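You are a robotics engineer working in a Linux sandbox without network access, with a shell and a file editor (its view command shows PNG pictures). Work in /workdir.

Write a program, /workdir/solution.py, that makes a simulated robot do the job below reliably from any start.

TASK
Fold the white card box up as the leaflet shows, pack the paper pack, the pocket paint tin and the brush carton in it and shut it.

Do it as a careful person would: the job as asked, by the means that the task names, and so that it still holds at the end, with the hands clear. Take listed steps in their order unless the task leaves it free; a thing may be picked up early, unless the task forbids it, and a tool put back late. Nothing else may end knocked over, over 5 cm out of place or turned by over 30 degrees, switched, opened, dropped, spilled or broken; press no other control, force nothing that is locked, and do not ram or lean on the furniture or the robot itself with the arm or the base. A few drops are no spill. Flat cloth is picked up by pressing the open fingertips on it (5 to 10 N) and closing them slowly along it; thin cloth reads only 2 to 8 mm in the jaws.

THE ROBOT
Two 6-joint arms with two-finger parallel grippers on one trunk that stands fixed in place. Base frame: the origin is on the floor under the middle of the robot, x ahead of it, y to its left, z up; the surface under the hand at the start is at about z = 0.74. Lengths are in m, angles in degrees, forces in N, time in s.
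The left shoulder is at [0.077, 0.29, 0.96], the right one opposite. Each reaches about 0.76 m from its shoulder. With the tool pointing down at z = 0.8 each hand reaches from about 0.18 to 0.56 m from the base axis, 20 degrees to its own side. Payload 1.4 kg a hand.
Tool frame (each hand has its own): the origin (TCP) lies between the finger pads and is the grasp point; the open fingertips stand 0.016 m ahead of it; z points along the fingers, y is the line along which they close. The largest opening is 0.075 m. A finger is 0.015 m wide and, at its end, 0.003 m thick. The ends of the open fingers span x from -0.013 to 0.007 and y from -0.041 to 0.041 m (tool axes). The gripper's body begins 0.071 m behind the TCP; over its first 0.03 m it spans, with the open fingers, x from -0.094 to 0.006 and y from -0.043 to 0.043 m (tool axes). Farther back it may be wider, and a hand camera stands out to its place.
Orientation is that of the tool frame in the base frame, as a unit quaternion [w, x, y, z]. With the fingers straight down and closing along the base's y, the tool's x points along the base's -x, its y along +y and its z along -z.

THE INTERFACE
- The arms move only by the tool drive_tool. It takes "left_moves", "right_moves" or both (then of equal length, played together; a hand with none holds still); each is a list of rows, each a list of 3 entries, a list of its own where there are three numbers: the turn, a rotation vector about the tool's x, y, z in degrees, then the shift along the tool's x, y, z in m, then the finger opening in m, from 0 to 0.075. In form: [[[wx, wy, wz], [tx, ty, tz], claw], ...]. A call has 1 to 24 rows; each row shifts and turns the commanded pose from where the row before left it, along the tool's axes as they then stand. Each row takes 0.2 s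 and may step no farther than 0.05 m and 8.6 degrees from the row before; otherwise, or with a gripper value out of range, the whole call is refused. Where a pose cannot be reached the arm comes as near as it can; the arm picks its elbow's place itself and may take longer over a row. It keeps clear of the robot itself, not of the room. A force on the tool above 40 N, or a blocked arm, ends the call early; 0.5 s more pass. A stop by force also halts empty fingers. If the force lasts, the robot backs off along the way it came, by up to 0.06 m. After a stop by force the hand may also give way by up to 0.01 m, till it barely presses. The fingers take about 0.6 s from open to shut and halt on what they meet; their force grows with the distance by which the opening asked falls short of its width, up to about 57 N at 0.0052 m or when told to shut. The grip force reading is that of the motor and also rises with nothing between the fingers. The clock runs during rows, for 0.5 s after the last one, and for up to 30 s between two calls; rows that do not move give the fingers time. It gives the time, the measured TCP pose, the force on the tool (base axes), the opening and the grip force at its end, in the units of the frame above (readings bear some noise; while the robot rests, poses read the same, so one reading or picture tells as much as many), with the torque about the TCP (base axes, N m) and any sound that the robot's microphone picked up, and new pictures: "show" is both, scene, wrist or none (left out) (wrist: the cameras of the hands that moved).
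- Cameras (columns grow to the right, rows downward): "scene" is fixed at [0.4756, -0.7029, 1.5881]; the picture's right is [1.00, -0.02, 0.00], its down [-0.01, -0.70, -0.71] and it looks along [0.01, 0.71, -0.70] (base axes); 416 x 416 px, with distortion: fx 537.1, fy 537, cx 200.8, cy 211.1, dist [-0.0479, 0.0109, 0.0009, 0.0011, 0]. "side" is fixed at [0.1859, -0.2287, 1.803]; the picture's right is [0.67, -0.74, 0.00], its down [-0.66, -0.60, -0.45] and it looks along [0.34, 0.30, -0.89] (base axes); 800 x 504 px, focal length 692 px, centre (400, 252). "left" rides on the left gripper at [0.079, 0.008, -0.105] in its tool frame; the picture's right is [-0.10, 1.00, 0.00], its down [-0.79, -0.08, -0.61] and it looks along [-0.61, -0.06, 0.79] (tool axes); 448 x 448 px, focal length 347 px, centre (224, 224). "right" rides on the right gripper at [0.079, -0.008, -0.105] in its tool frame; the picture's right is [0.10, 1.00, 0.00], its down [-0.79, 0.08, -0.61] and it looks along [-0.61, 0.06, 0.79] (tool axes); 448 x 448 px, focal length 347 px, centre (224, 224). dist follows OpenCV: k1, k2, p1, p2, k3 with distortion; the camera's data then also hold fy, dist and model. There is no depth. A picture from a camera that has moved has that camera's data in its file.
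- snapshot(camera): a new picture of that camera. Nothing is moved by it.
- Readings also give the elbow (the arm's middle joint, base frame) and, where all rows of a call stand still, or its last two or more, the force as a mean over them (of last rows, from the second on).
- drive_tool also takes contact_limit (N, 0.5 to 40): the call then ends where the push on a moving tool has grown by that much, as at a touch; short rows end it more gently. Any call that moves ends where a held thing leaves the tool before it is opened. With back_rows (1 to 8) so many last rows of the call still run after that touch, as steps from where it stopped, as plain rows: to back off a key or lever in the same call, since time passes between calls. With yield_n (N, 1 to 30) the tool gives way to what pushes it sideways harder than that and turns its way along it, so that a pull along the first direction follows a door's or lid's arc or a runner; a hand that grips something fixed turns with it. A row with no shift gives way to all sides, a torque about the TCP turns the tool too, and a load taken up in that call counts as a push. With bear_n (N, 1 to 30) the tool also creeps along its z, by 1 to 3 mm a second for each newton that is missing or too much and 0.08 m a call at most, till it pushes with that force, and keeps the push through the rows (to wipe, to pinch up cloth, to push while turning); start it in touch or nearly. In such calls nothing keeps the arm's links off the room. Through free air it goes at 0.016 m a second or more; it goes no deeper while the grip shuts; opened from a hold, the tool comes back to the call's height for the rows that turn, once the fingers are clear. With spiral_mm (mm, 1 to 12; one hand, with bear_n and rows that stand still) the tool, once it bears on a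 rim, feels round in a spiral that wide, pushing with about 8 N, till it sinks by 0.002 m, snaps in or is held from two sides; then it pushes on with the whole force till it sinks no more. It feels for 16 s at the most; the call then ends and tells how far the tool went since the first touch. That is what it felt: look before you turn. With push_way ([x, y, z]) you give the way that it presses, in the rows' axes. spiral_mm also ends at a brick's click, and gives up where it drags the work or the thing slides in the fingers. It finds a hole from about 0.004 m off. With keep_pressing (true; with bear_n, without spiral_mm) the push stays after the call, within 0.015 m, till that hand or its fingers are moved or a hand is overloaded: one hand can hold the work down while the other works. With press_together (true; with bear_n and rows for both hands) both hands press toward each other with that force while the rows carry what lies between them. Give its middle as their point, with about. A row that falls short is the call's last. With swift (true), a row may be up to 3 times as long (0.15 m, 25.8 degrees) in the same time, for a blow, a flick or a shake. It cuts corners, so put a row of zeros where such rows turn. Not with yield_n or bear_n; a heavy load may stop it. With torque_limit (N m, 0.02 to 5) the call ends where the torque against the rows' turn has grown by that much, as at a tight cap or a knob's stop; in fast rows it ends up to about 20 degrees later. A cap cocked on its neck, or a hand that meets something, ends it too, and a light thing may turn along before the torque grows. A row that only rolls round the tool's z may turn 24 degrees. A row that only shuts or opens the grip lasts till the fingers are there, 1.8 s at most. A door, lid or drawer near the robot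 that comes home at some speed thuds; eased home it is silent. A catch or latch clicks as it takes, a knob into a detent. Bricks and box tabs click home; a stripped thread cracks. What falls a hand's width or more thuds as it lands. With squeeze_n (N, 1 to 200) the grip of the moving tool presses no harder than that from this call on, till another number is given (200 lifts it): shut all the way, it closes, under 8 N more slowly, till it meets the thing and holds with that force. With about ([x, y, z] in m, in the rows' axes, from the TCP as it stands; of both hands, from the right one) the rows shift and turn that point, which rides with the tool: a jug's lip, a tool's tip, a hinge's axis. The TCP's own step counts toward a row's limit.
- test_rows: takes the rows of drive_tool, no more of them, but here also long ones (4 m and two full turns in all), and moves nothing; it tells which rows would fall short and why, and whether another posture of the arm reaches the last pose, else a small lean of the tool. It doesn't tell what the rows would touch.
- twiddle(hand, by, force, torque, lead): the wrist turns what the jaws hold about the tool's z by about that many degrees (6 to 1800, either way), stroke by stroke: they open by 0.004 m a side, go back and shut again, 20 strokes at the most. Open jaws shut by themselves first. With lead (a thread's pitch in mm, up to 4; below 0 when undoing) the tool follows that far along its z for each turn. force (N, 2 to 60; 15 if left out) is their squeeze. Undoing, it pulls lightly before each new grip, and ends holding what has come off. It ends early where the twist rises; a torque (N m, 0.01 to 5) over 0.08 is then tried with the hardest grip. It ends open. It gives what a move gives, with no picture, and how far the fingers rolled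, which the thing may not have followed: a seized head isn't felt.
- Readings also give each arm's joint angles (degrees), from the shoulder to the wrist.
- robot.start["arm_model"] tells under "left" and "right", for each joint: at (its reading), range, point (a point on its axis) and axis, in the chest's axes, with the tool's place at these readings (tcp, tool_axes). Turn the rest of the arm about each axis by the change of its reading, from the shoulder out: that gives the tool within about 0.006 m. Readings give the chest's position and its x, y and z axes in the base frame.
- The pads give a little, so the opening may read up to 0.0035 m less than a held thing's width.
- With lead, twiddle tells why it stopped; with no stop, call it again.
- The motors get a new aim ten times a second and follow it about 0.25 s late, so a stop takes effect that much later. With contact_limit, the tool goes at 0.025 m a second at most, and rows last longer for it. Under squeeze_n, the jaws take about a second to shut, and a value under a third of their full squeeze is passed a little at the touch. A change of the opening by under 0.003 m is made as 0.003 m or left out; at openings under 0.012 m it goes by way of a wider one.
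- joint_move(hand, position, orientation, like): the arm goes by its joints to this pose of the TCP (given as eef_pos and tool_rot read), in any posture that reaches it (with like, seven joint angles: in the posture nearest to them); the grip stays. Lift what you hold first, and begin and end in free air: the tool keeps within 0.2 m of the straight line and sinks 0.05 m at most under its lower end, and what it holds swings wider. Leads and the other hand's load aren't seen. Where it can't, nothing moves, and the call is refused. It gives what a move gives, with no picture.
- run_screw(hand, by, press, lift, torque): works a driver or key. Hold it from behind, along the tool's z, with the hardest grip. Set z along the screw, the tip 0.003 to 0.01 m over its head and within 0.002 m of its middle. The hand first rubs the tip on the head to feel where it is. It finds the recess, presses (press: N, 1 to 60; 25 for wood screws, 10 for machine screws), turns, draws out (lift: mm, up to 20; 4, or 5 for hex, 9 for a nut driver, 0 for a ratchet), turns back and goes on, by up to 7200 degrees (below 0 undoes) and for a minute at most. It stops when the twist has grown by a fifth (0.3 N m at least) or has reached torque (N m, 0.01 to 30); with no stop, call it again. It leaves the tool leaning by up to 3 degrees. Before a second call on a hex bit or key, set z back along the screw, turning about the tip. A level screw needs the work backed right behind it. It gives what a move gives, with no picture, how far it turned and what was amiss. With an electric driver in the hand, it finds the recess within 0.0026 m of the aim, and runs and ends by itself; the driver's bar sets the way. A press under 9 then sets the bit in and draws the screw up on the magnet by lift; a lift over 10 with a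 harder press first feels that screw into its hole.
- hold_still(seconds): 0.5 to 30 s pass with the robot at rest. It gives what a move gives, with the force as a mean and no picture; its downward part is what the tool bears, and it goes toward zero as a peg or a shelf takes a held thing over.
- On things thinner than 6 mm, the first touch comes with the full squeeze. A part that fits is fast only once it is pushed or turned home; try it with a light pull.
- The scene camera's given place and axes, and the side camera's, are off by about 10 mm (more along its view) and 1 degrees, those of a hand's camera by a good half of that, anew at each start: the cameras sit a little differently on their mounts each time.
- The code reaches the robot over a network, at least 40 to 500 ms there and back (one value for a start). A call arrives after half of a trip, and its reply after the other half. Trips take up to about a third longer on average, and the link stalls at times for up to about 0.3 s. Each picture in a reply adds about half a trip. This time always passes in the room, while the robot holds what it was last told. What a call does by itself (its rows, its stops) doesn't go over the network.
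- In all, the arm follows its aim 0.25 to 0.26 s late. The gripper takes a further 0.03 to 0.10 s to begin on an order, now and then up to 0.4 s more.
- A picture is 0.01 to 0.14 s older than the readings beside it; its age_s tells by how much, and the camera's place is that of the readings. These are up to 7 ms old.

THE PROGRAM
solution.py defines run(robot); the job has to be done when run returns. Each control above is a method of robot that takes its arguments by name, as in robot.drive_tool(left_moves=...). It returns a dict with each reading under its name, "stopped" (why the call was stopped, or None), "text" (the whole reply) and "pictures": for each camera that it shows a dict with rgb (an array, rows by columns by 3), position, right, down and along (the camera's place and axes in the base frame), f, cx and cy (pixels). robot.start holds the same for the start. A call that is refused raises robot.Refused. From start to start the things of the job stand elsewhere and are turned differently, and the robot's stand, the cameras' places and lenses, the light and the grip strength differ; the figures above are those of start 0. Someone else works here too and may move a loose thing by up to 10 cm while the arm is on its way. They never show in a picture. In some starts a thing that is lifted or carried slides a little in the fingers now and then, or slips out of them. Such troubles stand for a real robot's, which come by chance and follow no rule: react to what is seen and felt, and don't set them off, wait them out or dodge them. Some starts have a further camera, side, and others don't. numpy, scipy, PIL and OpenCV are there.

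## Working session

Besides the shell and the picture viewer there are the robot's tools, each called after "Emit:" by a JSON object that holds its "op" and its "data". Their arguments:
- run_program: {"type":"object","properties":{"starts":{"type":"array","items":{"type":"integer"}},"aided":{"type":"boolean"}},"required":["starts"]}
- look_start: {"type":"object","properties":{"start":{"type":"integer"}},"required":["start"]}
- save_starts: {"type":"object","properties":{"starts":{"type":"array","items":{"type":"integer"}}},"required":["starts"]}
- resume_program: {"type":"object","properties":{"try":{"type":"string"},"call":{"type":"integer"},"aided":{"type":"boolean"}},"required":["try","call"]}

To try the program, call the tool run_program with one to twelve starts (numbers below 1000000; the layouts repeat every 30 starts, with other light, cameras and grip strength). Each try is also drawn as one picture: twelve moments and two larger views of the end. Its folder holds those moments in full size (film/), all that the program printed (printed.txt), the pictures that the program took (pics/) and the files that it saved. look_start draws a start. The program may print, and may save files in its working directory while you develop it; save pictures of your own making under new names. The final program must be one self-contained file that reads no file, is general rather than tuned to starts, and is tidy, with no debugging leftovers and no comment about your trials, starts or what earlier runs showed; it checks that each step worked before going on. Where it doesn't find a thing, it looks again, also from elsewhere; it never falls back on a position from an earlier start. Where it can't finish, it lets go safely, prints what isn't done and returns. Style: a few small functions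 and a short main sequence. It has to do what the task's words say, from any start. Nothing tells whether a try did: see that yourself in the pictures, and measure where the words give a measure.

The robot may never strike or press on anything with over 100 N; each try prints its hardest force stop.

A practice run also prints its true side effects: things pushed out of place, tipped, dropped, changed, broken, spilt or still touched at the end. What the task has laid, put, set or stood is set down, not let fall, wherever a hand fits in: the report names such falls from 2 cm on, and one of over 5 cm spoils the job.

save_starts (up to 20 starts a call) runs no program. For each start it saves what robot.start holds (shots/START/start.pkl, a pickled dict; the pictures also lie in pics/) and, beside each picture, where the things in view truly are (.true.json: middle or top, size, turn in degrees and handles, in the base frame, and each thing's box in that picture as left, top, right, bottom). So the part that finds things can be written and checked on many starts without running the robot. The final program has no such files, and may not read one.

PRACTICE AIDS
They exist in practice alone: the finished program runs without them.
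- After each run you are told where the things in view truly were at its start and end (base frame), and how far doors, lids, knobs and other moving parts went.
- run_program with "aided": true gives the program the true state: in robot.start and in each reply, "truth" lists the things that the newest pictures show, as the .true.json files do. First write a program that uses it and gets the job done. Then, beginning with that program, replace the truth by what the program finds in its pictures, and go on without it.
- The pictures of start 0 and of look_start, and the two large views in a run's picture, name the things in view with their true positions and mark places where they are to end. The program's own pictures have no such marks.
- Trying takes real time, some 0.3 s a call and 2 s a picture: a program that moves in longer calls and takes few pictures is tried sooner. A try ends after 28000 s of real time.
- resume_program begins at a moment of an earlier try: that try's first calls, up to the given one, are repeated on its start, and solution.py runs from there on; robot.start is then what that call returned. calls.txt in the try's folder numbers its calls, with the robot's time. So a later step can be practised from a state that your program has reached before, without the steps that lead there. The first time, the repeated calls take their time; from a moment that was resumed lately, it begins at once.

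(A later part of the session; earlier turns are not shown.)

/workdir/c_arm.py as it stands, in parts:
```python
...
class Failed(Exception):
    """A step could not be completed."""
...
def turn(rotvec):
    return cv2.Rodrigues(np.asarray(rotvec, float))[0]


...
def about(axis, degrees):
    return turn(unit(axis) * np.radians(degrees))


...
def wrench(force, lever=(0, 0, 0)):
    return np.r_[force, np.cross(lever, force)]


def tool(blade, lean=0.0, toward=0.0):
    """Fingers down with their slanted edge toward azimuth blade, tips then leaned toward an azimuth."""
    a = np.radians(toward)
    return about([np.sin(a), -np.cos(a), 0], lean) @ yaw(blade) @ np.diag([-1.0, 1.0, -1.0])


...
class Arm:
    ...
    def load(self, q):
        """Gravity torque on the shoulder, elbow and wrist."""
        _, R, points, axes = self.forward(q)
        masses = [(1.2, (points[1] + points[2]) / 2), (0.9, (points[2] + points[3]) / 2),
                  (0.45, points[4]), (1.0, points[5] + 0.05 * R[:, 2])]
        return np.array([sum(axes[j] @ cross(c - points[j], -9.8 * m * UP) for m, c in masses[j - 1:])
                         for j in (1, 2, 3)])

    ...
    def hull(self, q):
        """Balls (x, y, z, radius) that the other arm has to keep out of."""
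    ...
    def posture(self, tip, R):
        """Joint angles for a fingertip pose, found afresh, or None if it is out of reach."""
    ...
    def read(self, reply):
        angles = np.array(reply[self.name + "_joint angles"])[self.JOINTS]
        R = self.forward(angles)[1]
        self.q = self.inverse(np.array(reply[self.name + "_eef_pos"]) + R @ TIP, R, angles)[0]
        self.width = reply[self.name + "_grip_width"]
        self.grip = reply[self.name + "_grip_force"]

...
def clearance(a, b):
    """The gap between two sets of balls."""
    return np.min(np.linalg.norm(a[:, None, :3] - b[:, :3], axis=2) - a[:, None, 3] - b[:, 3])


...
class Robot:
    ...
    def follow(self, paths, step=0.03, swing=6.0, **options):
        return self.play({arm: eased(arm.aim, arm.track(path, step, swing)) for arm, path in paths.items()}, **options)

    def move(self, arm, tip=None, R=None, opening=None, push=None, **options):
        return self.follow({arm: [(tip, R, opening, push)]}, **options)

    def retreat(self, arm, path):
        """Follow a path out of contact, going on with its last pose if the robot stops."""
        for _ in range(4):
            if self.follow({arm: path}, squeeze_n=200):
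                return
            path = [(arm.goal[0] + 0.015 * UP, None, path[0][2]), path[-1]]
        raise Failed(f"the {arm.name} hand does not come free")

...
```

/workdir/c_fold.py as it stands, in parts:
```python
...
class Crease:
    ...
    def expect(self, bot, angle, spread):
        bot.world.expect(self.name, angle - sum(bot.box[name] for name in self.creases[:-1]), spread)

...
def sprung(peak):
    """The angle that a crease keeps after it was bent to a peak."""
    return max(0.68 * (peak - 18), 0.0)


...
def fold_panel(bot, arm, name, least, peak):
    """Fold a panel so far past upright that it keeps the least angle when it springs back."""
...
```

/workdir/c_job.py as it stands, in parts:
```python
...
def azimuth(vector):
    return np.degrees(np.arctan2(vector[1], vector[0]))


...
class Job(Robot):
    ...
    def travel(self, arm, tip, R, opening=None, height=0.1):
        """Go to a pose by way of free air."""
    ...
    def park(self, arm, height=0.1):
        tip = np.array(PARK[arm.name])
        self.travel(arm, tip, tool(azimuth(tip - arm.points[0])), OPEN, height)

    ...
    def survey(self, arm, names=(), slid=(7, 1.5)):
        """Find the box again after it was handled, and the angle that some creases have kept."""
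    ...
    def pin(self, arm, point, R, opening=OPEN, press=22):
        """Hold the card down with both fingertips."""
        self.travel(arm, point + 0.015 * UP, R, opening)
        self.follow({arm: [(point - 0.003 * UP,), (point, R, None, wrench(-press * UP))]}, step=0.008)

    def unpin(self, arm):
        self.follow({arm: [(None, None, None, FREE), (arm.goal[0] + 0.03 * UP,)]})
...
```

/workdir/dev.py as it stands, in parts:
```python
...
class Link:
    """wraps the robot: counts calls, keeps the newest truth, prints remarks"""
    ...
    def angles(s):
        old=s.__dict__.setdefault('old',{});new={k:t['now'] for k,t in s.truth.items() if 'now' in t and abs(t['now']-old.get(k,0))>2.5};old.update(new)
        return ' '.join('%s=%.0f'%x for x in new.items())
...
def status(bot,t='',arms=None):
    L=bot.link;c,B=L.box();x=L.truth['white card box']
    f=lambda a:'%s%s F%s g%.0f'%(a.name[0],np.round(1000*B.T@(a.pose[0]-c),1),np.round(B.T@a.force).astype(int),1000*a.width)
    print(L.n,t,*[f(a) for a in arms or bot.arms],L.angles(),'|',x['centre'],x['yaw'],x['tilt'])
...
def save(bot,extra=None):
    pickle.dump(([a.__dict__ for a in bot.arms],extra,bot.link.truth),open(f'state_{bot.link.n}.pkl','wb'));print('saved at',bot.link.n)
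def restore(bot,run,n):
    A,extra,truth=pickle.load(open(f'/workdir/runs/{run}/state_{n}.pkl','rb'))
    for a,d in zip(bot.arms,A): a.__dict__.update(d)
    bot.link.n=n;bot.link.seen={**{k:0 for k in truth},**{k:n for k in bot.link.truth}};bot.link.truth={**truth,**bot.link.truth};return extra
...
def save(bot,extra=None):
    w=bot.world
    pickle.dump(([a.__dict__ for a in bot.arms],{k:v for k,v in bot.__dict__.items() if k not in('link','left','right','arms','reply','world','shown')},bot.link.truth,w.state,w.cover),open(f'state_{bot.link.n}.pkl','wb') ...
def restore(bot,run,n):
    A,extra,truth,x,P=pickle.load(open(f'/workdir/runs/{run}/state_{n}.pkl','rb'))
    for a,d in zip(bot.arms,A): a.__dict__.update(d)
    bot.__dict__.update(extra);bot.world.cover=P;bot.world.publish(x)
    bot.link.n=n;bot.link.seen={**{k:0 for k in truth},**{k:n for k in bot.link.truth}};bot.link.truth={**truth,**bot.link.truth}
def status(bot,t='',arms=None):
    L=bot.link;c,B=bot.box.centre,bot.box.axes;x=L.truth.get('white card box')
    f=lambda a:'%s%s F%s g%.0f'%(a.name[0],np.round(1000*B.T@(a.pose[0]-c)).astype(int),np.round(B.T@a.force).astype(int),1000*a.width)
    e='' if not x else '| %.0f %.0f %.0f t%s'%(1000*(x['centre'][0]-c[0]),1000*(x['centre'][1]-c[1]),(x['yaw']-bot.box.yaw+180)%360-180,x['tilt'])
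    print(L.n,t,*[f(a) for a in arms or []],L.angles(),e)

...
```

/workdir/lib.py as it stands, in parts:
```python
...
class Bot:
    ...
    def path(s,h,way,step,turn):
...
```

```bash
cd /workdir && cat c_job.py c_fold.py
```

```text
from c_see import *

# ---------------------------------------------------------------- moving about and looking

PARK = {"left": (0.20, 0.47, 0.97), "right": (0.20, -0.47, 0.97)}


def azimuth(vector):
    return np.degrees(np.arctan2(vector[1], vector[0]))


def first_reachable(arm, choices):
    """The first list of (tip, orientation, ...) poses that the arm reaches all of."""
    for poses in choices:
        if all(arm.posture(*pose[:2]) is not None for pose in poses):
            return poses
    raise Failed(f"the {arm.name} hand does not reach there")


class Job(Robot):
    def __init__(self, link):
        super().__init__(link)
        self.world = World(self)
        self.fixed = [name for name in ("side", "scene") if name in link.start["pictures"]]

    @property
    def box(self):
        return self.world.box

    def picture(self, name):
        return Picture(name, self.link.snapshot(camera=name)["pictures"][name], self)

    def rise(self, arm, height):
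        tip, R = arm.goal
        if tip[2] < TABLE + height - 0.003:
            self.move(arm, np.r_[tip[:2], TABLE + height], R)

    def travel(self, arm, tip, R, opening=None, height=0.1):
        """Go to a pose by way of free air."""
        self.rise(arm, height)
        above = np.r_[tip[:2], max(tip[2], TABLE + height)]
        q = arm.posture(above, R)
        if q is None or not self.swing(arm, q, opening):
            raise Failed(f"the {arm.name} hand cannot get there")
        if tip[2] < above[2] - 0.001:
            self.move(arm, tip, R)

    def park(self, arm, height=0.1):
        tip = np.array(PARK[arm.name])
        self.travel(arm, tip, tool(azimuth(tip - arm.points[0])), OPEN, height)

    def look(self, arm):
        """Bring the estimate up to date from a hand's camera."""
        picture = self.picture(arm.name)
        self.world.observe(picture)
        self.shown = picture
        return picture

    def calibrate(self, arm, target):
        """Learn the arm's errors from several views of the blank."""
        ahead = azimuth(target - arm.points[0])
        reach = np.linalg.norm((target - arm.points[0])[:2])
        pictures = []
        for radius, height, roll, lean, aside in ((-0.06, 0.17, 0, 5, 0), (0.0, 0.13, 70, 15, 30), (0.02, 0.1, -70, 15, -30),
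                                                  (-0.1, 0.1, 0, 20, 0)):
            tip = arm.points[0] * [1, 1, 0] + yaw(ahead) @ [min(reach, 0.45) + radius, 0, TABLE + height]
            self.travel(arm, tip, tool(ahead + roll, lean, ahead + aside), OPEN)
            pictures.append(self.look(arm))
        self.world.observe_fingertips(pictures)

    def survey(self, arm, names=(), slid=(7, 1.5)):
        """Find the box again after it was handled, and the angle that some creases have kept."""
        world = self.world
        world.loosen(*slid)
        pictures = [self.picture(name) for name in (arm.name, *self.fixed[:1])]
        shares = [world.observe(picture, names) for picture in pictures]
        if names:
            for name in names[::-1]:
                world.scan(pictures, name)
            shares += [world.observe(picture) for picture in pictures]
        check(self, pictures, names, shares)

    def pin(self, arm, point, R, opening=OPEN, press=22):
        """Hold the card down with both fingertips."""
        self.travel(arm, point + 0.015 * UP, R, opening)
        self.follow({arm: [(point - 0.003 * UP,), (point, R, None, wrench(-press * UP))]}, step=0.008)

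    def unpin(self, arm):
        self.follow({arm: [(None, None, None, FREE), (arm.goal[0] + 0.03 * UP,)]})
from dev import check
from c_job import *
from dev import status, felt, true_angle, lean as leaned

# ---------------------------------------------------------------- folding

# Panels that are raised from the table: width, and where along the crease the hand may work (mm).
FLAT = {"left side": (49.7, (30, 50, 0, -30)), "right side": (49.7, (30, 50, 0, -30)),
        "left wing": (40.7, (15,)), "right wing": (40.7, (15,)), "flap": (41.4, (0, -35)), "inner": (50.1, (0,))}


class Crease:
    """A panel whose crease lies on the table, seen in a cut across the crease."""

    def __init__(self, box, name, along=0.0, blade=1, tilt=0.0):
        k = NAMES.index(name)
        self.name, self.hold = name, (along, blade, tilt)
        self.creases = ("top", "inner") if name == "inner" else (name,)
        self.axis = box.hinges[k]
        self.out = cross(UP, self.axis)
        way = box.axes[:, 1] if abs(self.axis @ box.axes[:, 1]) > 0.5 else box.axes[:, 0]
        self.origin = np.mean([box.pivots[NAMES.index(n)] for n in self.creases], axis=0) + along / 1000 * way
        self.width, self.angle = FLAT.get(name, (50.1,))[0], sum(box[n] for n in self.creases)
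        self.upright = tool(azimuth(blade * self.axis), tilt, azimuth(blade * self.axis))

    def point(self, out, up):
        """A point out from the crease and up from the table, in mm."""
        return np.r_[self.origin[:2], TABLE] + (out * self.out + up * UP) / 1000

    def arc(self, angle, radius, behind=0.0):
        """A point on the panel folded to an angle, or behind it."""
        return self.origin + about(self.axis, angle) @ (radius * self.out - behind * UP) / 1000

    def expect(self, bot, angle, spread):
        bot.world.expect(self.name, angle - sum(bot.box[name] for name in self.creases[:-1]), spread)

    def hand(self, lean):
        """Jaws across the crease, turned about it the way that the panel folds."""
        return about(self.axis, lean) @ self.upright

    def straddle(self, inner, outer, depth=0.0):
        """Tip, turn and opening that put the inner fingertip on one point, and the outer pad on another."""
        span = outer - inner
        lean = np.degrees(np.arctan2(span[2], span @ self.out) - np.arcsin(depth / np.linalg.norm(span)))
        opening = np.sqrt(span @ span - depth ** 2)
        return inner + about(self.axis, lean) @ self.out * opening / 2, self.hand(lean), opening


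def reach_crease(bot, arm, name):
    """A place along the crease and a turn of the hand at which it can do all its work there."""
    for tilt in (0, 12, -12, 24, -24, 36):
        for along in FLAT[name][1]:
            for blade in (1, -1):
                crease = Crease(bot.box, name, along, blade, tilt)
                poses = [(28, 0, -3), (15, 75, 0), (-10, 75, 0), (10, 15, 18), (5, 20, 35), (-15, 25, 35), (-35, 5, 10)]
                if all(arm.posture(crease.point(out, up), crease.hand(lean)) is not None for out, up, lean in poses):
                    return crease
    raise Failed(f"the {name} is out of reach")


def sprung(peak):
    """The angle that a crease keeps after it was bent to a peak."""
    return max(0.68 * (peak - 18), 0.0)


def bear_down(bot, arm, tip, R, push):
    """Lower the open jaws onto the card and press."""
    bot.follow({arm: [(np.r_[tip[:2], arm.goal[0][2]], R, OPEN), (tip + 0.012 * UP,)]}, step=0.02)
    return bot.follow({arm: [(tip - 0.001 * UP,), (tip - 0.002 * UP, R, OPEN, push)]}, step=0.006, swing=4)


def lift_off(bot, arm, crease):
    tip = arm.goal[0]
    bot.retreat(arm, [(None, None, OPEN, arm.push / 2), (None, None, OPEN, FREE), (tip + 0.01 * UP,), (tip + 0.015 * UP,),
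                      (crease.point(12, 75), crease.hand(0))])


def prise(bot, arm, crease, most=46, squeeze=12):
    """Lift a panel by its edge, with the inner fingertip holding the card down."""
    start = crease.angle if crease.angle > 4 else 0
    edge = crease.arc(start, crease.width, 1.4)
    depth = edge[2] - TABLE
    inner = edge + (CARD - depth) * UP - (OPEN - 0.007) * crease.out
    tip, R, _ = crease.straddle(inner, edge + 0.007 * crease.out, depth)
    bear_down(bot, arm, tip, R, wrench(-19 * UP, 0.5 * (inner - tip)))
    tip, R, span = crease.straddle(inner, edge, depth)
    bot.follow({arm: [(tip - 0.002 * UP, R, span - 0.015)] * 3}, squeeze_n=squeeze)
    t = '%.0f/%.0f gf%.0f' % (1000 * arm.width, 1000 * span, arm.grip)
    crease.expect(bot, crease.angle + 3, 6)
    if arm.width > span - 0.011:
        inner = edge + (CARD - depth) * UP - arm.width * crease.out
        steps = []
        for share in np.linspace(1, 6, 6) / 6:
            angle = start + most * share
            edge = crease.arc(angle, crease.width, 1.4)
            tip, R, span = crease.straddle(inner, edge, depth)
            raising = about(crease.axis, angle) @ UP * 4 * min((angle - start) / 15, 1)
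            steps.append((tip - 0.002 * UP, R, span - 0.015,
                          wrench(-27 * UP - 4.5 * share * crease.out, inner - tip) + wrench(raising, edge - tip)))
        bot.play({arm: arm.track(steps, 0.05, 16)})
        if arm.grip > 2:
            R = arm.pose[1]
            height = 0.004 + arm.width * abs(R[2, 1]) + depth * abs(R[2, 2])
            crease.expect(bot, max(sprung(np.degrees(np.arcsin(min(1000 * height / crease.width, 1)))), start), 3)
        print('  prise', t, 'lean %.0f g%.0f/%.0f gf%.0f' % (leaned(bot, arm, crease), 1000 * arm.width, 1000 * arm.opening, arm.grip),
              [true_angle(bot, n) for n in crease.creases], 'guess %.0f' % bot.box[crease.name])
    lift_off(bot, arm, crease)


def pinch(bot, arm, crease):
    """Close the jaws on a raised panel while they lift it; gives how far from the crease they hold it, or None."""
    R = crease.hand(0)
    depth = min(crease.arc(crease.angle, crease.width, 1.4)[2] - TABLE - 0.004, 0.03)

    def pose(angle, gap=None):
        slant = np.radians(angle)
        gap = depth / np.tan(slant) + CARD / np.sin(slant) if gap is None else gap
        return crease.arc(angle, crease.width, 1.4) - depth * UP - crease.out * gap / 2, R, max(gap - 0.003, 0)

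    tip = pose(crease.angle, OPEN - 0.026)[0]
    bot.follow({arm: [(np.r_[tip[:2], arm.goal[0][2]], R, OPEN), (tip,)]}, step=0.015)
    angles = np.degrees(np.arctan2(1, np.linspace(1 / np.tan(np.radians(crease.angle)), 0, 9)))
    bot.follow({arm: [pose(angle) for angle in angles]}, step=0.012)
    bot.follow({arm: [(None, None, 0.0)] * 4})
    status(bot, 'pinched %.0f gf%.0f' % (1000 * depth, arm.grip), [arm])
    return crease.width - 1000 * depth if arm.width > 0.001 else None


def bend(bot, arm, crease, radius, start, end):
    """Turn a pinched panel about its crease."""
    angles = np.linspace(start, end, int(abs(end - start) / 6) + 2)[1:]
    push = np.r_[-2 * UP, 0.3 * crease.axis] if end > 90 else FREE
    bot.follow({arm: [(crease.arc(angle, radius), crease.hand(angle - 90), 0.0, push) for angle in angles]}, swing=8)
    crease.expect(bot, sprung(max(start, end)), 8)


def crush(bot, arm, crease, most, hold=4, press=25, radius=21):
    """Push a standing panel over with the outer fingertip, while the inner one holds the card down."""
    edge = crease.arc(min(crease.angle, 88), crease.width, 1.4)
    inset = min(OPEN * 1000 - 8 - 1000 * (edge - crease.origin) @ crease.out, crease.width + 5)
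    inner = crease.point(-inset, 2.8)
    tip, R, _ = crease.straddle(inner, inner + OPEN * crease.out)
    bear_down(bot, arm, tip, R, wrench(-19 * UP, inner - tip))
    steps = []
    for angle in np.linspace(crease.angle, most, 12)[1:]:
        share = min((angle - crease.angle) / (110 - crease.angle), 1)
        if share < 1:
            edge = crease.arc(angle, crease.width, 1.4)
            tip, R, span = crease.straddle(inner, edge, edge[2] - TABLE - CARD - share * 0.014)
        else:
            tip, R, span = crease.straddle(inner, crease.arc(angle, radius, 1.4))
        steps.append((tip, R, span - 0.001, wrench(-press * UP, inner - tip) * [1, 1, 1, *[1 - 0.6 * share] * 3]))
    bot.play({arm: arm.track(steps, 0.05, 12)})
    bot.link.hold_still(seconds=hold)
    status(bot, 'crushed %.0f %.0f gf%.0f' % (inset, leaned(bot, arm, crease), arm.grip), [arm])
    bot.play({arm: arm.track([(*step[:3], step[3] * share) for step, share in zip(steps[::-2], (1, 1, 0.8, 0.6, 0.4))], 0.05, 12)})
    crease.expect(bot, sprung(most - 5), 8)
    lift_off(bot, arm, crease)


def let_go(bot, arm):
    tip = arm.goal[0]
    bot.follow({arm: [(tip, None, 0.03, FREE)] * 2 + [(tip, None, OPEN), (np.r_[tip[:2], TABLE + 0.08],)]})


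def find_crease(bot, arm, name):
    """Hover over a panel and measure it."""
    crease = reach_crease(bot, arm, name)
    bot.travel(arm, crease.point(12, 75), crease.hand(0), OPEN, 0.075)
    bot.survey(arm, crease.creases)
    return Crease(bot.box, name, *crease.hold)


def take_panel(bot, arm, name):
    """Raise a panel until the jaws hold it upright; gives its crease and the radius held."""
    for _ in range(5):
        crease = find_crease(bot, arm, name)
        if crease.angle < 23:
            prise(bot, arm, crease)
        elif radius := pinch(bot, arm, crease):
            crease.expect(bot, sprung(90), 8)
            return crease, radius
        else:
            crease.expect(bot, crease.angle, 12)
            let_go(bot, arm)
    raise Failed(f"the {name} does not come up")


def fold_panel(bot, arm, name, least, peak):
    """Fold a panel so far past upright that it keeps the least angle when it springs back."""
    for _ in range(9):
        crease = find_crease(bot, arm, name)
        if crease.angle > least:
            return
        if crease.angle < 23:
            prise(bot, arm, crease)
        elif crease.angle > 60:
            crush(bot, arm, crease, peak)
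        else:
            if radius := pinch(bot, arm, crease):
                most = 125
                while most < peak and arm.posture(crease.arc(most + 5, radius), crease.hand(most - 80)) is not None:
                    most += 5
                bend(bot, arm, crease, radius, 90, most)
                bot.link.hold_still(seconds=4)
                status(bot, 'bent %d' % most, [arm])
                bend(bot, arm, crease, radius, most, 90)
            else:
                crease.expect(bot, crease.angle, 12)
            let_go(bot, arm)
    raise Failed(f"the {name} does not stay up")


def carry(bot, arm, place):
    """Slide the box that the hand holds to another place."""
    world, (tip, R), centre = bot.world, arm.goal, bot.box.centre
    start = world.state[world.PLACE].copy()
    change = np.r_[place[:2] - start[:2], wrap(place[2] - start[2])]
    shares = np.linspace(0, 1, 3 + int(abs(change[2]) / 10))[1:]
    bot.follow({arm: [(centre + np.r_[change[:2], 0] * share / 1000 + yaw(change[2] * share) @ (tip - centre),
                       yaw(change[2] * share) @ R) for share in shares]}, step=0.012, swing=4)
    world.reset(world.PLACE, start + change, [6, 6, 2])


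def fold_ear(bot, arm, name, most=135):
    """Pinch an ear and turn it into the box."""
    across, along = 1 if "right" in name else -1, 1 if "back" in name else -1

    def pose(angle, flip, height=22):
        way = yaw(across * along * angle) @ bot.box.axes[:, 1] * along
        return bot.box.at(86.5 * across, 73.2 * along, height) + 0.035 * way, tool(azimuth(way) + flip)

    start = bot.box[name]
    flip = next((flip for flip in (0, 180) if all(arm.posture(*pose(angle, flip, height)) is not None
                 for angle in np.linspace(0, most, 7) for height in (22, 75))), None)
    if flip is None:
        raise Failed(f"the {name} is out of reach")
    bot.travel(arm, *pose(start, flip, 75), 0.06, 0.075)
    bot.survey(arm)
    bot.move(arm, *pose(start, flip), step=0.02)
    bot.move(arm, opening=0.0)
    status(bot, 'ear', [arm])
    bot.follow({arm: [pose(angle, flip) for angle in np.linspace(start, most, 19)[1:]]}, swing=8)
    bot.link.hold_still(seconds=5)
    status(bot, 'turned', [arm])
    bot.follow({arm: [pose(angle, flip) for angle in np.linspace(most, 80, 8)[1:]]}, swing=8)
    bot.follow({arm: [(None, None, 0.04)] * 3 + [pose(80, flip, 75)]})
    bot.world.expect(name, sprung(most), 10)
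    bot.survey(arm, (name,))
```

```bash
cd /workdir && cat dev.py solution.py t_plan.py
```

```text
import pickle, numpy as np
np.set_printoptions(precision=4,suppress=True,linewidth=200)
SHORT={'left side':'L','right side':'R','left back ear':'LB','right back ear':'RB','left front ear':'LF','right front ear':'RF','back wall':'back','front wall':'front','wall top':'top','inner wall':'inner','lid':'lid','lid flap':'flap','left lid wing':'LW','right lid wing':'RW'}
class Link:
    """wraps the robot: counts calls, keeps the newest truth, prints remarks"""
    def __init__(s,robot,n=0):
        s.r=robot;s.start=robot.start;s.Refused=robot.Refused;s.n=n;s.truth={};s.seen={};s.note(robot.start)
    def note(s,r):
        for t in r.get('truth') or []:
            k=t['name'].replace('white card box ','');k=SHORT.get(k,k);s.truth[k]=t;s.seen[k]=s.n
    def __getattr__(s,name):
        def call(**kw):
            s.n+=1;r=getattr(s.r,name)(**kw);s.note(r)
            if r['stopped']: print('  STOP',s.n,r['stopped'][:200])
            if name!='test_rows':
              for l in r['text'].split('\n'):
                if any(w in l for w in('short','sound','heard','click','thud')): print('  !',s.n,l[:220])
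            return r
        return call
    def angles(s):
        old=s.__dict__.setdefault('old',{});new={k:t['now'] for k,t in s.truth.items() if 'now' in t and abs(t['now']-old.get(k,0))>2.5};old.update(new)
        return ' '.join('%s=%.0f'%x for x in new.items())
    def box(s):
        t=s.truth['white card box'];c=np.array(t['centre']);c[2]=0.74
        a=np.radians(t['yaw']);return c,np.array([[np.cos(a),-np.sin(a),0],[np.sin(a),np.cos(a),0],[0,0,1]])
def status(bot,t='',arms=None):
    L=bot.link;c,B=L.box();x=L.truth['white card box']
    f=lambda a:'%s%s F%s g%.0f'%(a.name[0],np.round(1000*B.T@(a.pose[0]-c),1),np.round(B.T@a.force).astype(int),1000*a.width)
    print(L.n,t,*[f(a) for a in arms or bot.arms],L.angles(),'|',x['centre'],x['yaw'],x['tilt'])
def snap(bot,*cams):
    for c in cams: r=bot.link.snapshot(camera=c)
    return r['pictures'].get(c)
def save(bot,extra=None):
    pickle.dump(([a.__dict__ for a in bot.arms],extra,bot.link.truth),open(f'state_{bot.link.n}.pkl','wb'));print('saved at',bot.link.n)
def restore(bot,run,n):
    A,extra,truth=pickle.load(open(f'/workdir/runs/{run}/state_{n}.pkl','rb'))
    for a,d in zip(bot.arms,A): a.__dict__.update(d)
    bot.link.n=n;bot.link.seen={**{k:0 for k in truth},**{k:n for k in bot.link.truth}};bot.link.truth={**truth,**bot.link.truth};return extra
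CAL18={'left':[-1.4,1.4,-1.,3.9,-1.,-0.6,-0.02,-0.4,1.04,0.7,-0.1,-0.4,5.5,-2,-1.7],'right':[0.2,2.,-1.1,1.3,2.2,0.7,-0.09,-0.02,0.2,-0.2,0.1,0.7,-8.6,-1.3,3.5]}
def draw(w,p,scale=1):
    import cv2
    px,n,free,_,_=w.linearise(p,w.state);im=cv2.resize(p.rgb[...,::-1].copy(),None,fx=scale,fy=scale)
    for u,k,f in zip((px+0.5)*scale-0.5,n,free):
        cv2.line(im,tuple(np.rint(u*16).astype(int)),tuple(np.rint((u+2*k)*16).astype(int)),(0,0,255) if f else (255,0,0),1,cv2.LINE_AA,4)
    return im
import os,time
START=int(os.getcwd().split('start')[-1]) if 'start' in os.getcwd() else -1
def save(bot,extra=None):
    w=bot.world
    pickle.dump(([a.__dict__ for a in bot.arms],{k:v for k,v in bot.__dict__.items() if k not in('link','left','right','arms','reply','world','shown')},bot.link.truth,w.state,w.cover),open(f'state_{bot.link.n}.pkl','wb'));print('saved at',bot.link.n)
def restore(bot,run,n):
    A,extra,truth,x,P=pickle.load(open(f'/workdir/runs/{run}/state_{n}.pkl','rb'))
    for a,d in zip(bot.arms,A): a.__dict__.update(d)
    bot.__dict__.update(extra);bot.world.cover=P;bot.world.publish(x)
    bot.link.n=n;bot.link.seen={**{k:0 for k in truth},**{k:n for k in bot.link.truth}};bot.link.truth={**truth,**bot.link.truth}
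def status(bot,t='',arms=None):
    L=bot.link;c,B=bot.box.centre,bot.box.axes;x=L.truth.get('white card box')
    f=lambda a:'%s%s F%s g%.0f'%(a.name[0],np.round(1000*B.T@(a.pose[0]-c)).astype(int),np.round(B.T@a.force).astype(int),1000*a.width)
    e='' if not x else '| %.0f %.0f %.0f t%s'%(1000*(x['centre'][0]-c[0]),1000*(x['centre'][1]-c[1]),(x['yaw']-bot.box.yaw+180)%360-180,x['tilt'])
    print(L.n,t,*[f(a) for a in arms or []],L.angles(),e)

def felt(a):
    """force that the tip exerts, from the joint errors"""
    G=a.give(a.q)[:,:3];e=getattr(a,'sent',a.q)-a.q;W=1/np.array([0.35,1.25,0.8,0.55,0.7,0.6])
    return np.linalg.lstsq(G*W[:,None],e*W,rcond=None)[0]
def status(bot,t='',arms=None):
    L=bot.link;c,B=bot.box.centre,bot.box.axes;x=L.truth.get('white card box')
    i=lambda v:','.join('%.0f'%k for k in v)
    f=lambda a:'%s(%s)F(%s)g%.0f'%(a.name[0],i(1000*B.T@(a.pose[0]-c)),i(B.T@felt(a)),1000*a.width)
    e='' if not x else '| %.0f %.0f %.0f t%s'%(1000*(x['centre'][0]-c[0]),1000*(x['centre'][1]-c[1]),(x['yaw']-bot.box.yaw+180)%360-180,x['tilt'])
    print(L.n,t,*[f(a) for a in arms or []],L.angles(),e)
def sync(bot,spread=3):
    """feed the true crease angles"""
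    M={'L':'left side','R':'right side','LB':'left back ear','RB':'right back ear','LF':'left front ear','RF':'right front ear','LW':'left wing','RW':'right wing'}
    for k,t in bot.link.truth.items():
        n=M.get(k,k)
        if 'now' in t and n in NAMES: bot.world.expect(n,t['now'],spread if abs(t['now'])>3 else 0.5)
from c_box import NAMES

LOG=[]
def logtau(bot,a):
    from c_arm import cross,TIP
    r=bot.reply;tip,R,pts,ax=a.forward(a.q);tcp=tip-R@TIP
    tau=cross(ax,tcp-pts)@np.array(r[a.name+'_ft_force'])+ax@np.array(r[a.name+'_wrist_torque'])
    LOG.append((tau,a.sent-a.q,a.q));pickle.dump(LOG,open('tau.pkl','wb'))
def lean(bot,a,c):
    z=a.pose[1][:,2];return np.degrees(np.arctan2(z@c.out,-z[2]))

KEY={'left side':'L','right side':'R','left back ear':'LB','right back ear':'RB','left front ear':'LF','right front ear':'RF','left wing':'LW','right wing':'RW'}
def true_angle(bot,n): return bot.link.truth.get(KEY.get(n,n),{}).get('now',np.nan)
def check(bot,pictures,names,shares):
    import cv2
    w=bot.world
    print(bot.link.n,'see',*['%s %.0f/%.0f'%(KEY.get(n,n),bot.box[n],true_angle(bot,n)) for n in names],'at %.0f %.0f %.0f'%tuple(w.state[w.PLACE]),np.round(shares,1) if min(shares)<0.6 else '')
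    for p in pictures: cv2.imwrite('see_%03d_%s.jpg'%(bot.link.n,p.name),draw(w,p))
    pickle.dump((pictures,w.state,w.cover,names,[true_angle(bot,n) for n in NAMES]),open('see_%03d.pkl'%bot.link.n,'wb'))
    if FIX:
        for n in names:
            if abs(bot.box[n]-true_angle(bot,n))>6: w.expect(n,true_angle(bot,n),2)
FIX=False

def restore_see(bot,run,n,base=('016_start18',18)):
    """state from a survey's pickle"""
    restore(bot,*base)
    P,x,C,names,tr=pickle.load(open(f'/workdir/runs/{run}/see_{n:03d}.pkl','rb'))
    getattr(bot,P[0].name).__dict__.update(P[0].arm.__dict__)
    bot.world.cover=C;bot.world.publish(x);bot.link.n=n
SHOTS=[]
def shot(bot,arm,label,crop=(110,330,70,380)):
    import cv2
    from mont import mont
    name=arm if isinstance(arm,str) else arm.name
    p=bot.picture(name);p.calibrate(bot.world.state[bot.world.PARTS[name]])
    im=draw(bot.world,p)
    if p.arm and crop: im=im[crop[0]:crop[1],crop[2]:crop[3]]
    SHOTS.append((im,'%d %s %s'%(bot.link.n,label,'')))
    mont([s[0] for s in SHOTS],'shots.png',4 if im.shape[1]<450 else 2,1.0,[s[1] for s in SHOTS])
import sys; sys.path.insert(0,'/workdir')
from c_fold import *
from dev import *
def run(robot):
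    bot=Job(Link(robot));L,R=bot.arms;w=bot.world
    restore(bot,'039_start18',149);bot.link.angles()
    fold_panel(bot,L,'left side',74,135)
    fold_panel(bot,L,'left wing',86,160)
    fold_panel(bot,L,'right wing',86,150)
    fold_panel(bot,L,'flap',94,165)
    save(bot)
    bot.pin(R,bot.box.at(0,-105,2.8),bot.box.axes@tool(90,30,90));status(bot,'pin',[R])
    for n in('left back ear','right back ear','right front ear','left front ear'): fold_ear(bot,L,n);save(bot)
    bot.unpin(R);bot.park(R)
    save(bot)
from c_box import *
import pickle,itertools
st=pickle.load(open('shots/18/start.pkl','rb'))
L,R=Arm(st,'left'),Arm(st,'right')
def az(v): return np.degrees(np.arctan2(v[1],v[0]))
for place in((360,200,0),(420,200,0),(380,270,0),(420,270,0)):
    box=Box(place,np.zeros(len(NAMES)));print(place)
    for across in(-1,1):
        along=-1
        def pose(angle,flip,height=22,tilt=0):
            way=yaw(across*along*angle)@box.axes[:,1]*along
            return box.at(86.5*across,73.2*along,height)+0.035*way,tool(az(way)+flip)
        for flip in(0,180):
            Q=[L.posture(*pose(a,flip,h)) for a in np.linspace(0,135,7) for h in(22,75)]
            if any(q is None for q in Q): print('  ear',across,flip,'unreachable',[int(q is not None) for q in Q]);continue
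            H=np.concatenate([L.hull(q) for q in Q]);res=[]
            for X,lean,tw,bl in itertools.product((-45*across,0),(25,35,45),(60,90,120),(90,0)):
                q=R.posture(box.at(X,-160,3),box.axes@tool(bl,lean,tw)) if (bl==90) else None
                if q is not None: res.append((round(1000*min(clearance(H,R.hull(q)),clearance(H,R.hull(q+R.give(q)@wrench(-20*UP))))),X,lean,tw))
            print('  ear',across,flip,sorted(res)[::-1][:4])
    for tilt in(0,15,25,35):
        up=box.axes@tool(0,tilt,0)
        print('  roll tilt',tilt,[int(R.posture(box.at(0,y,z),about(box.axes[:,0],l)@up) is not None) for y,z,l in((-110,25,40),(-60,55,40),(-60,45,25),(-65,25,15),(-70,20,8),(-70,20,0),(-70,80,10))])
```

```bash
cd /workdir && ls runs | tail -5 && ls runs/040_start18 | head -60 && tail -30 runs/040_start18/printed.txt && ls v | head -50 && cat shots/18/pics/*side*.true.json 2>/dev/null | head -c 2500; ls shots/18 shots/18/*
```

```text
036_start18
037_start18
038_start18
039_start18
040_start18
calls.txt
film
film.png
pics
printed.txt
see_153.pkl
see_153_left.jpg
see_153_side.jpg
see_163.pkl
see_163_left.jpg
see_163_side.jpg
see_166.pkl
see_166_left.jpg
see_166_side.jpg
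see_176.pkl
see_176_left.jpg
see_176_side.jpg
see_185.pkl
see_185_left.jpg
see_185_side.jpg
see_189.pkl
see_189_left.jpg
see_189_side.jpg
see_197.pkl
see_197_left.jpg
see_197_side.jpg
see_207.pkl
see_207_left.jpg
see_207_side.jpg
see_216.pkl
see_216_left.jpg
see_216_side.jpg
see_219.pkl
see_219_left.jpg
see_219_side.jpg
see_229.pkl
see_229_left.jpg
see_229_side.jpg
see_238.pkl
see_238_left.jpg
see_238_side.jpg
see_245.pkl
see_245_left.jpg
see_245_side.jpg
see_253.pkl
see_253_left.jpg
see_253_side.jpg
see_256.pkl
see_256_left.jpg
see_256_side.jpg
see_264.pkl
see_264_left.jpg
see_264_side.jpg
solution.py
state_238.pkl
state_253.pkl
state_264.pkl
229 see flap 89/82 at 354 199 -3 
233 crushed 46 12 gf0 l(-3,236,4)F(-1,1,-28)g25 lid=2 flap=166 | 18 -0 -1 t0
238 see flap 103/98 at 354 196 -3 
saved at 238
242 pin r(-6,-112,3)F(-1,0,-21)g75 flap=98 | 18 -0 -1 t0
245 see at 353 196 -3 
247 ear l(-86,109,20)F(0,-1,-7)g2 L=90 | 19 -0 -1 t0
249 turned l(-61,48,21)F(0,0,-0)g2 LB=134 | 19 -0 -1 t0
253 see LB 81/78 at 355 197 -3 [0.7 0.5 0.6 0.5]
saved at 253
256 see at 354 197 -3 
258 ear l(89,108,21)F(-0,-0,-3)g2 L=77 LB=78 R=90 | 17 -1 -1 t0
260 turned l(60,54,24)F(1,-3,-0)g2 R=84 RB=123 | 16 0 -0 t0
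264 see RB 70/72 at 353 197 -3 
saved at 264
  STOP 265 stopped in row 17 (left hand): the arm was blocked (hand on the other arm); the commanded pose is now the measured one
Traceback (most recent call last):
  File "solution.py", line 13, in run
    for n in('left back ear','right back ear','right front ear','left front ear'): fold_ear(bot,L,n);save(bot)
                                                                                   ~~~~~~~~^^^^^^^^^
  File "/workdir/c_fold.py", line 237, in fold_ear
    bot.travel(arm, *pose(start, flip, 75), 0.06, 0.075)
    ~~~~~~~~~~^^^^^^^^^^^^^^^^^^^^^^^^^^^^^^^^^^^^^^^^^^
  File "/workdir/c_job.py", line 44, in travel
    raise Failed(f"the {arm.name} hand cannot get there")
c_arm.Failed: the left hand cannot get there
F.pkl
a.png
b.png
c.png
tmpl.png
{"time_s": 0.0, "things": [{"name": "white card box", "centre": [0.425, 0.082, 0.741], "size": [0.173, 0.153, 0.003], "yaw": 0.0, "tilt": 0, "foot_top_z": [0.74, 0.743], "box": [365, 243, 452, 336]}, {"name": "paper pack", "centre": [0.293, -0.107, 0.748], "size": [0.088, 0.055, 0.016], "yaw": 147.0, "tilt": 0, "foot_top_z": [0.74, 0.756], "box": [316, 191, 362, 235]}, {"name": "white card box inside", "top": [0.425, 0.083, 0.743], "size": [0.146, 0.116], "yaw": 0.0}, {"name": "pocket paint tin", "centre": [0.311, -0.221, 0.749], "size": [0.095, 0.045, 0.018], "yaw": -162.0, "tilt": 0, "foot_top_z": [0.74, 0.758], "box": [276, 188, 298, 231]}, {"name": "brush carton", "centre": [0.585, -0.137, 0.748], "size": [0.11, 0.024, 0.017], "yaw": -134.0, "tilt": 0, "foot_top_z": [0.74, 0.757], "box": [269, 313, 307, 365]}, {"name": "white card box left side", "centre": [0.313, 0.081, 0.741], "moves": "turns", "axis": [0.0, 1.0, 0.0], "pivot": [0.338, 0.081, 0.741], "now": 0.0, "shut_open":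 [90.0, 0.0], "box": [385, 234, 452, 257]}, {"name": "white card box left back ear", "centre": [0.313, 0.182, 0.741], "handles": [[0.323, 0.204, 0.741]], "moves": "turns", "axis": [1.0, 0.0, 0.0], "pivot": [0.312, 0.154, 0.741], "now": 0.0, "shut_open": [90.0, 0.0], "box": [451, 238, 480, 261]}, {"name": "white card box left front ear", "centre": [0.313, -0.021, 0.741], "handles": [[0.324, -0.044, 0.741]], "moves": "turns", "axis": [-1.0, 0.0, 0.0], "pivot": [0.313, 0.008, 0.741], "now": -0.0, "shut_open": [90.0, 0.0], "box": [359, 220, 386, 242]}, {"name": "white card box back wall", "centre": [0.424, 0.183, 0.741], "moves": "turns", "axis": [1.0, 0.0, 0.0], "pivot": [0.424, 0.158, 0.741], "now": -0.0, "shut_open": [90.0, 0.0], "box": [438, 257, 476, 341]}, {"name": "white card box front wall", "centre": [0.425, -0.02, 0.741], "moves": "turns", "axis": [-1.0, 0.0, 0.0], "pivot": [0.425, 0.005, 0.741], "now": -0.0, "shut_open": [90.0, 0.0], "box": [341, 237, 383, 320]}, {"name": "white card box wall top", "centre": [0.425, -0.049, 0.741], "moves": "turns", "axis": [-1.0, 0.0, 0.0], "pivot": [0.425, -0.045, 0.741], "now": -0.0, "shut_open": [90.0, 0.0], "box": [339, 239, 361, 313]}, {"name": "white card box left lid wing", "centre": [0.323, 0.283, 0.741], "handles": [[0.308, 0.294, 0.741]], "moves": "turns", "axis": [0.0, 1.0, 0.0], "pivot": [0.342, 0.28, 0.741], "now": 0.0, "shut_open": [90.0, 0.0], "box": [478, 251, 538, 276]}, {"name": "white card box inner wall", "centre": [0.4shots/18/start.pkl

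shots/18:
pics
start.pkl

shots/18/pics:
000_left.json
000_left.png
000_left.true.json
000_right.json
000_right.png
000_right.true.json
000_scene.json
000_scene.png
000_scene.true.json
000_side.json
000_side.png
000_side.true.json
```

View /workdir/start0/pics/000_side.png

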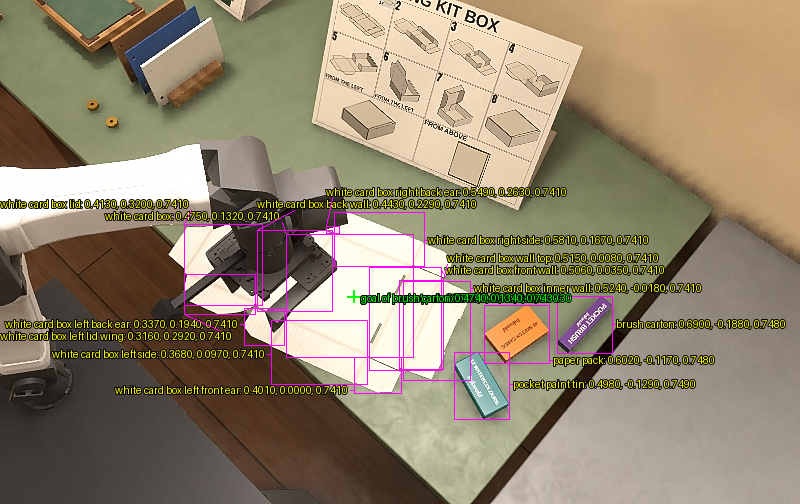

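```bash
cd /workdir && python - <<'E'
import re
s=open('c_fold.py').read()
s=s[:s.index('def fold_ear')]
s+='''def ear_pose(box, name, angle, flip, height=22):
    """The jaws on an ear that is turned by an angle."""
    across, along = 1 if "right" in name else -1, 1 if "back" in name else -1
    way = yaw(across * along * angle) @ box.axes[:, 1] * along
    return box.at(86.5 * across, 73.2 * along, height) + 0.035 * way, tool(azimuth(way) + flip)


def plan_ear(bot, name, most):
    """The turn of the left hand on an ear and the right hand's hold on the card that leave most room between them."""
    box, plans = bot.box, []
    for flip in (0, 180):
        postures = [bot.left.posture(*ear_pose(box, name, angle, flip, height))
                    for angle in np.linspace(0, most, 6) for height in (22, 75)]
        if any(q is None for q in postures):
            continue
        swept = np.concatenate([bot.left.hull(q) for q in postures])
        for across, lean, toward in itertools.product((0, 40, -40), (30, 45), (90, 60, 120)):
            R = box.axes @ tool(90, lean, toward) @ turn([0, 0, 0])
            R = about(box.axes[:, 0], lean) @ box.axes @ tool(toward)
            q = bot.right.posture(box.at(across, -105 if "back" in name else -160, 2.8), R)
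            if q is not None:
                plans.append((min(clearance(swept, bot.right.hull(q)), 0.04), -len(plans), flip, across, R))
    if not plans:
        raise Failed(f"the {name} is out of reach")
    return max(plans)


def fold_ear(bot, name, most=135):
    """Pinch an ear and turn it into the box, while the right hand holds the card down."""
    arm, start = bot.left, bot.box[name]
    room, _, flip, across, R = plan_ear(bot, name, most)
    print('  plan', name, round(1000 * room), flip, across)

    def pose(angle, height=22):
        return ear_pose(bot.box, name, angle, flip, height)

    bot.travel(arm, *pose(start, 75), 0.06, 0.075)
    bot.survey(arm)
    bot.pin(bot.right, bot.box.at(across, -105 if "back" in name else -160, 2.8), R)
    bot.move(arm, *pose(start), step=0.02)
    bot.move(arm, opening=0.0)
    status(bot, 'ear', [arm])
    bot.follow({arm: [pose(angle) for angle in np.linspace(start, most, 19)[1:]]}, swing=8)
    bot.link.hold_still(seconds=4)
    status(bot, 'turned', [arm])
    bot.follow({arm: [pose(angle) for angle in np.linspace(most, 80, 8)[1:]]}, swing=8)
    bot.follow({arm: [(None, None, 0.04)] * 3 + [pose(80, 75)]})
    bot.unpin(bot.right)
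    bot.world.expect(name, sprung(most), 10)
    bot.survey(arm, (name,))
'''
s=s.replace('from dev import status','import itertools\nfrom dev import status')
open('c_fold.py','w').write(s)
E
cat > t_plan2.py <<'E'
from c_fold import *
import pickle,types,time
st=pickle.load(open('shots/18/start.pkl','rb'))
L,R=Arm(st,'left'),Arm(st,'right')
for place in((360,200,0),(420,200,0),(380,270,0),(420,270,0)):
    bot=types.SimpleNamespace(left=L,right=R,box=Box(place,np.zeros(len(NAMES))))
    for n in('left back ear','right back ear','left front ear','right front ear'):
        t=time.time()
        try: p=plan_ear(bot,n,135);print(place,n,round(1000*p[0]),p[2],p[3],np.round(p[4][:,2],2),np.round(p[4][:,1],2),round(time.time()-t,1))
        except Failed as e: print(place,e)
E
python t_plan2.py
```

```text
(360, 200, 0) left back ear 40 0 0 [ 0.    0.5  -0.87] [-1.  0.  0.] 0.1
(360, 200, 0) right back ear 40 180 0 [ 0.    0.5  -0.87] [-0.87  0.43  0.25] 0.1
(360, 200, 0) left front ear 29 0 40 [ 0.    0.71 -0.71] [-0.87  0.35  0.35] 0.1
(360, 200, 0) right front ear 16 180 -40 [ 0.    0.71 -0.71] [-0.87 -0.35 -0.35] 0.1
(420, 200, 0) left back ear 40 0 0 [ 0.    0.5  -0.87] [-1.  0.  0.] 0.1
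(420, 200, 0) right back ear 40 180 0 [ 0.    0.5  -0.87] [-0.87  0.43  0.25] 0.1
(420, 200, 0) left front ear 29 0 40 [ 0.    0.71 -0.71] [-0.87  0.35  0.35] 0.1
(420, 200, 0) right front ear 16 180 -40 [ 0.    0.71 -0.71] [-0.87 -0.35 -0.35] 0.1
(380, 270, 0) left back ear 40 0 0 [ 0.    0.5  -0.87] [-1.  0.  0.] 0.1
(380, 270, 0) right back ear 40 180 0 [ 0.    0.5  -0.87] [-0.87  0.43  0.25] 0.1
(380, 270, 0) left front ear 34 0 40 [ 0.    0.71 -0.71] [-0.87  0.35  0.35] 0.1
(380, 270, 0) right front ear 16 180 -40 [ 0.    0.71 -0.71] [-0.87 -0.35 -0.35] 0.1
(420, 270, 0) left back ear 40 0 0 [ 0.    0.5  -0.87] [-1.  0.  0.] 0.1
(420, 270, 0) right back ear 40 180 0 [ 0.    0.5  -0.87] [-0.87  0.43  0.25] 0.1
(420, 270, 0) left front ear 34 0 40 [ 0.    0.71 -0.71] [-0.87  0.35  0.35] 0.1
(420, 270, 0) right front ear 16 180 -40 [ 0.    0.71 -0.71] [-0.87 -0.35 -0.35] 0.1
```

```bash
cd /workdir && python - <<'E'
s=open('c_fold.py').read()
s=s.replace('''            R = box.axes @ tool(90, lean, toward) @ turn([0, 0, 0])
            R = about(box.axes[:, 0], lean) @ box.axes @ tool(toward)
''','''            R = box.axes @ tool(90, lean, toward)
''')
open('c_fold.py','w').write(s)
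s=open('c_job.py').read()
s=s[:s.index('    def pin(')]
s+='''    def pin(self, arm, point, R, push=-22 * UP, back=0.07):
        """Hold the card down with the shut fingertips, which come in along their own length."""
        self.travel(arm, point + 0.012 * UP - back * R[:, 2], R, 0.0)
        self.move(arm, point + 0.012 * UP, step=0.02)
        self.follow({arm: [(point - 0.003 * UP,), (point, R, None, wrench(push))]}, step=0.008)

    def unpin(self, arm, back=0.09):
        tip, R = arm.goal
        self.retreat(arm, [(None, None, None, FREE), (tip + 0.015 * UP,), (tip + 0.02 * UP - back * R[:, 2],)])
'''
open('c_job.py','w').write(s)
E
python t_plan2.py | head -4
cat > solution.py <<'E'
import sys; sys.path.insert(0,'/workdir')
from c_fold import *
from dev import *
def run(robot):
    bot=Job(Link(robot));L,R=bot.arms;w=bot.world
    restore(bot,'040_start18',264);bot.link.angles()
    bot.unpin(R);bot.park(R)
    for n in('right front ear','left front ear'): fold_ear(bot,n);bot.park(R);save(bot)
    fold_panel(bot,L,'inner',70,150)
    save(bot)
E
```

```text
(360, 200, 0) left back ear 40 0 0 [ 0.    0.5  -0.87] [-1.  0.  0.] 0.1
(360, 200, 0) right back ear 40 180 0 [ 0.    0.71 -0.71] [-1.  0.  0.] 0.1
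(360, 200, 0) left front ear 32 0 40 [-0.35  0.61 -0.71] [-0.93 -0.13  0.35] 0.1
(360, 200, 0) right front ear 20 180 -40 [ 0.35  0.61 -0.71] [-0.93  0.13 -0.35] 0.1
```

Emit:
{"op": "resume_program", "data": {"try": "040_start18", "call": 264, "aided": true}}

```text
start 18: the program crashed; ended at 583 s after 5 calls; force stops 0; side effects: none; picture: runs/041_start18/film.png
truly, at the start (base frame, m): white card box middle [0.425, 0.082, 0.741], turned 0.0 degrees; paper pack middle [0.293, -0.107, 0.748], turned 147.0 degrees; white card box inside top [0.425, 0.083, 0.743], turned 0.0 degrees; pocket paint tin middle [0.311, -0.221, 0.749], turned -162.0 degrees; brush carton middle [0.585, -0.137, 0.748], turned -134.0 degrees; white card box left side middle [0.313, 0.081, 0.741], turned to 0.0 degrees (shut 90.0, open 0.0); white card box left back ear middle [0.313, 0.182, 0.741], turned to 0.0 degrees (shut 90.0, open 0.0); white card box left front ear middle [0.313, -0.021, 0.741], turned to -0.0 degrees (shut 90.0, open 0.0); white card box back wall middle [0.424, 0.183, 0.741], turned to -0.0 degrees (shut 90.0, open 0.0); white card box front wall middle [0.425, -0.02, 0.741], turned to -0.0 degrees (shut 90.0, open 0.0); white card box wall top middle [0.425, -0.049, 0.741], turned to -0.0 degrees (shut 90.0, open 0.0); white card box left lid wing middle [0.323, 0.283, 0.741], turned to 0.0 degrees (shut 90.0, open 0.0); white card box inner wall middle [0.425, -0.077, 0.741], turned to -0.0 degrees (shut 90.0, open 0.0); white card box lid middle [0.424, 0.28, 0.741], turned to 0.0 degrees (shut 90.0, open 0.0); white card box right side middle [0.536, 0.082, 0.741], turned to 0.0 degrees (shut 90.0, open 0.0); white card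 box right back ear middle [0.536, 0.183, 0.741], turned to 0.0 degrees (shut 90.0, open 0.0)
truly, at the end (base frame, m): white card box middle [0.37, 0.197, 0.742], turned -3.0 degrees; paper pack middle [0.293, -0.107, 0.748], turned 147.0 degrees; white card box inside top [0.37, 0.198, 0.743], turned -3.0 degrees; pocket paint tin middle [0.311, -0.221, 0.749], turned -162.0 degrees; brush carton middle [0.585, -0.137, 0.748], turned -134.0 degrees; white card box right front ear middle [0.455, 0.09, 0.766], turned to -0.2 degrees (shut 90.0, open 0.0); white card box front wall middle [0.365, 0.095, 0.742], turned to 0.0 degrees (shut 90.0, open 0.0); white card box wall top middle [0.364, 0.067, 0.742], turned to 2.7 degrees (shut 90.0, open 0.0); white card box right side middle [0.46, 0.192, 0.766], turned to 81.7 degrees (shut 90.0, open 0.0); white card box inner wall middle [0.362, 0.04, 0.75], turned to 15.7 degrees (shut 90.0, open 0.0); white card box left front ear middle [0.273, 0.099, 0.766], turned to -0.4 degrees (shut 90.0, open 0.0); white card box right back ear middle [0.438, 0.275, 0.77], turned to 71.7 degrees (shut 90.0, open 0.0); white card box left side middle [0.278, 0.201, 0.766], turned to 77.0 degrees (shut 90.0, open 0.0); white card box back wall middle [0.376, 0.298, 0.742], turned to -0.2 degrees (shut 90.0, open 0.0); white card box left back ear middle [0.309, 0.279, 0.772], turned to 78.4 degrees (shut 90.0, open 0.0); white card box right lid wing middle [0.464, 0.393, 0.764], turned to 86.5 degrees (shut 90.0, open 0.0)
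truly, parts that move: white card box left side turns from 90 (shut) to 0 (open) degrees: 0 at the start, 0 to 133.5 on the way, 77 at the end; white card box left back ear turns from 90 (shut) to 0 (open) degrees: 0 at the start, -0.5 to 134.5 on the way, 78.4 at the end; white card box left front ear turns from 90 (shut) to 0 (open) degrees: -0 at the start, -0.4 to -0 on the way, -0.4 at the end; white card box back wall turns from 90 (shut) to 0 (open) degrees: -0 at the start, -1.9 to 0.1 on the way, -0.2 at the end; white card box front wall turns from 90 (shut) to 0 (open) degrees: -0 at the start, -0.4 to 0.4 on the way, 0 at the end; white card box wall top turns from 90 (shut) to 0 (open) degrees: -0 at the start, -0 to 2.7 on the way, 2.7 at the end; white card box left lid wing turns from 90 (shut) to 0 (open) degrees: 0 at the start, 0 to 152.2 on the way, 88.8 at the end; white card box inner wall turns from 90 (shut) to 0 (open) degrees: -0 at the start, -0 to 15.8 on the way, 15.7 at the end
  plan right front ear 12 180 -40
Traceback (most recent call last):
  File "solution.py", line 8, in run
    for n in('right front ear','left front ear'): fold_ear(bot,n);bot.park(R);save(bot)
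                                                  ~~~~~~~~^^^^^^^
  File "/workdir/c_fold.py", line 261, in fold_ear
    bot.survey(arm)
    ~~~~~~~~~~^^^^^
  File "/workdir/c_job.py", line 81, in survey
    check(self, pictures, names, shares)
    ^^^^^
NameError: name 'check' is not defined
```

```bash
cd /workdir && echo "from dev import check" >> c_job.py
```

```text
(no output)
```

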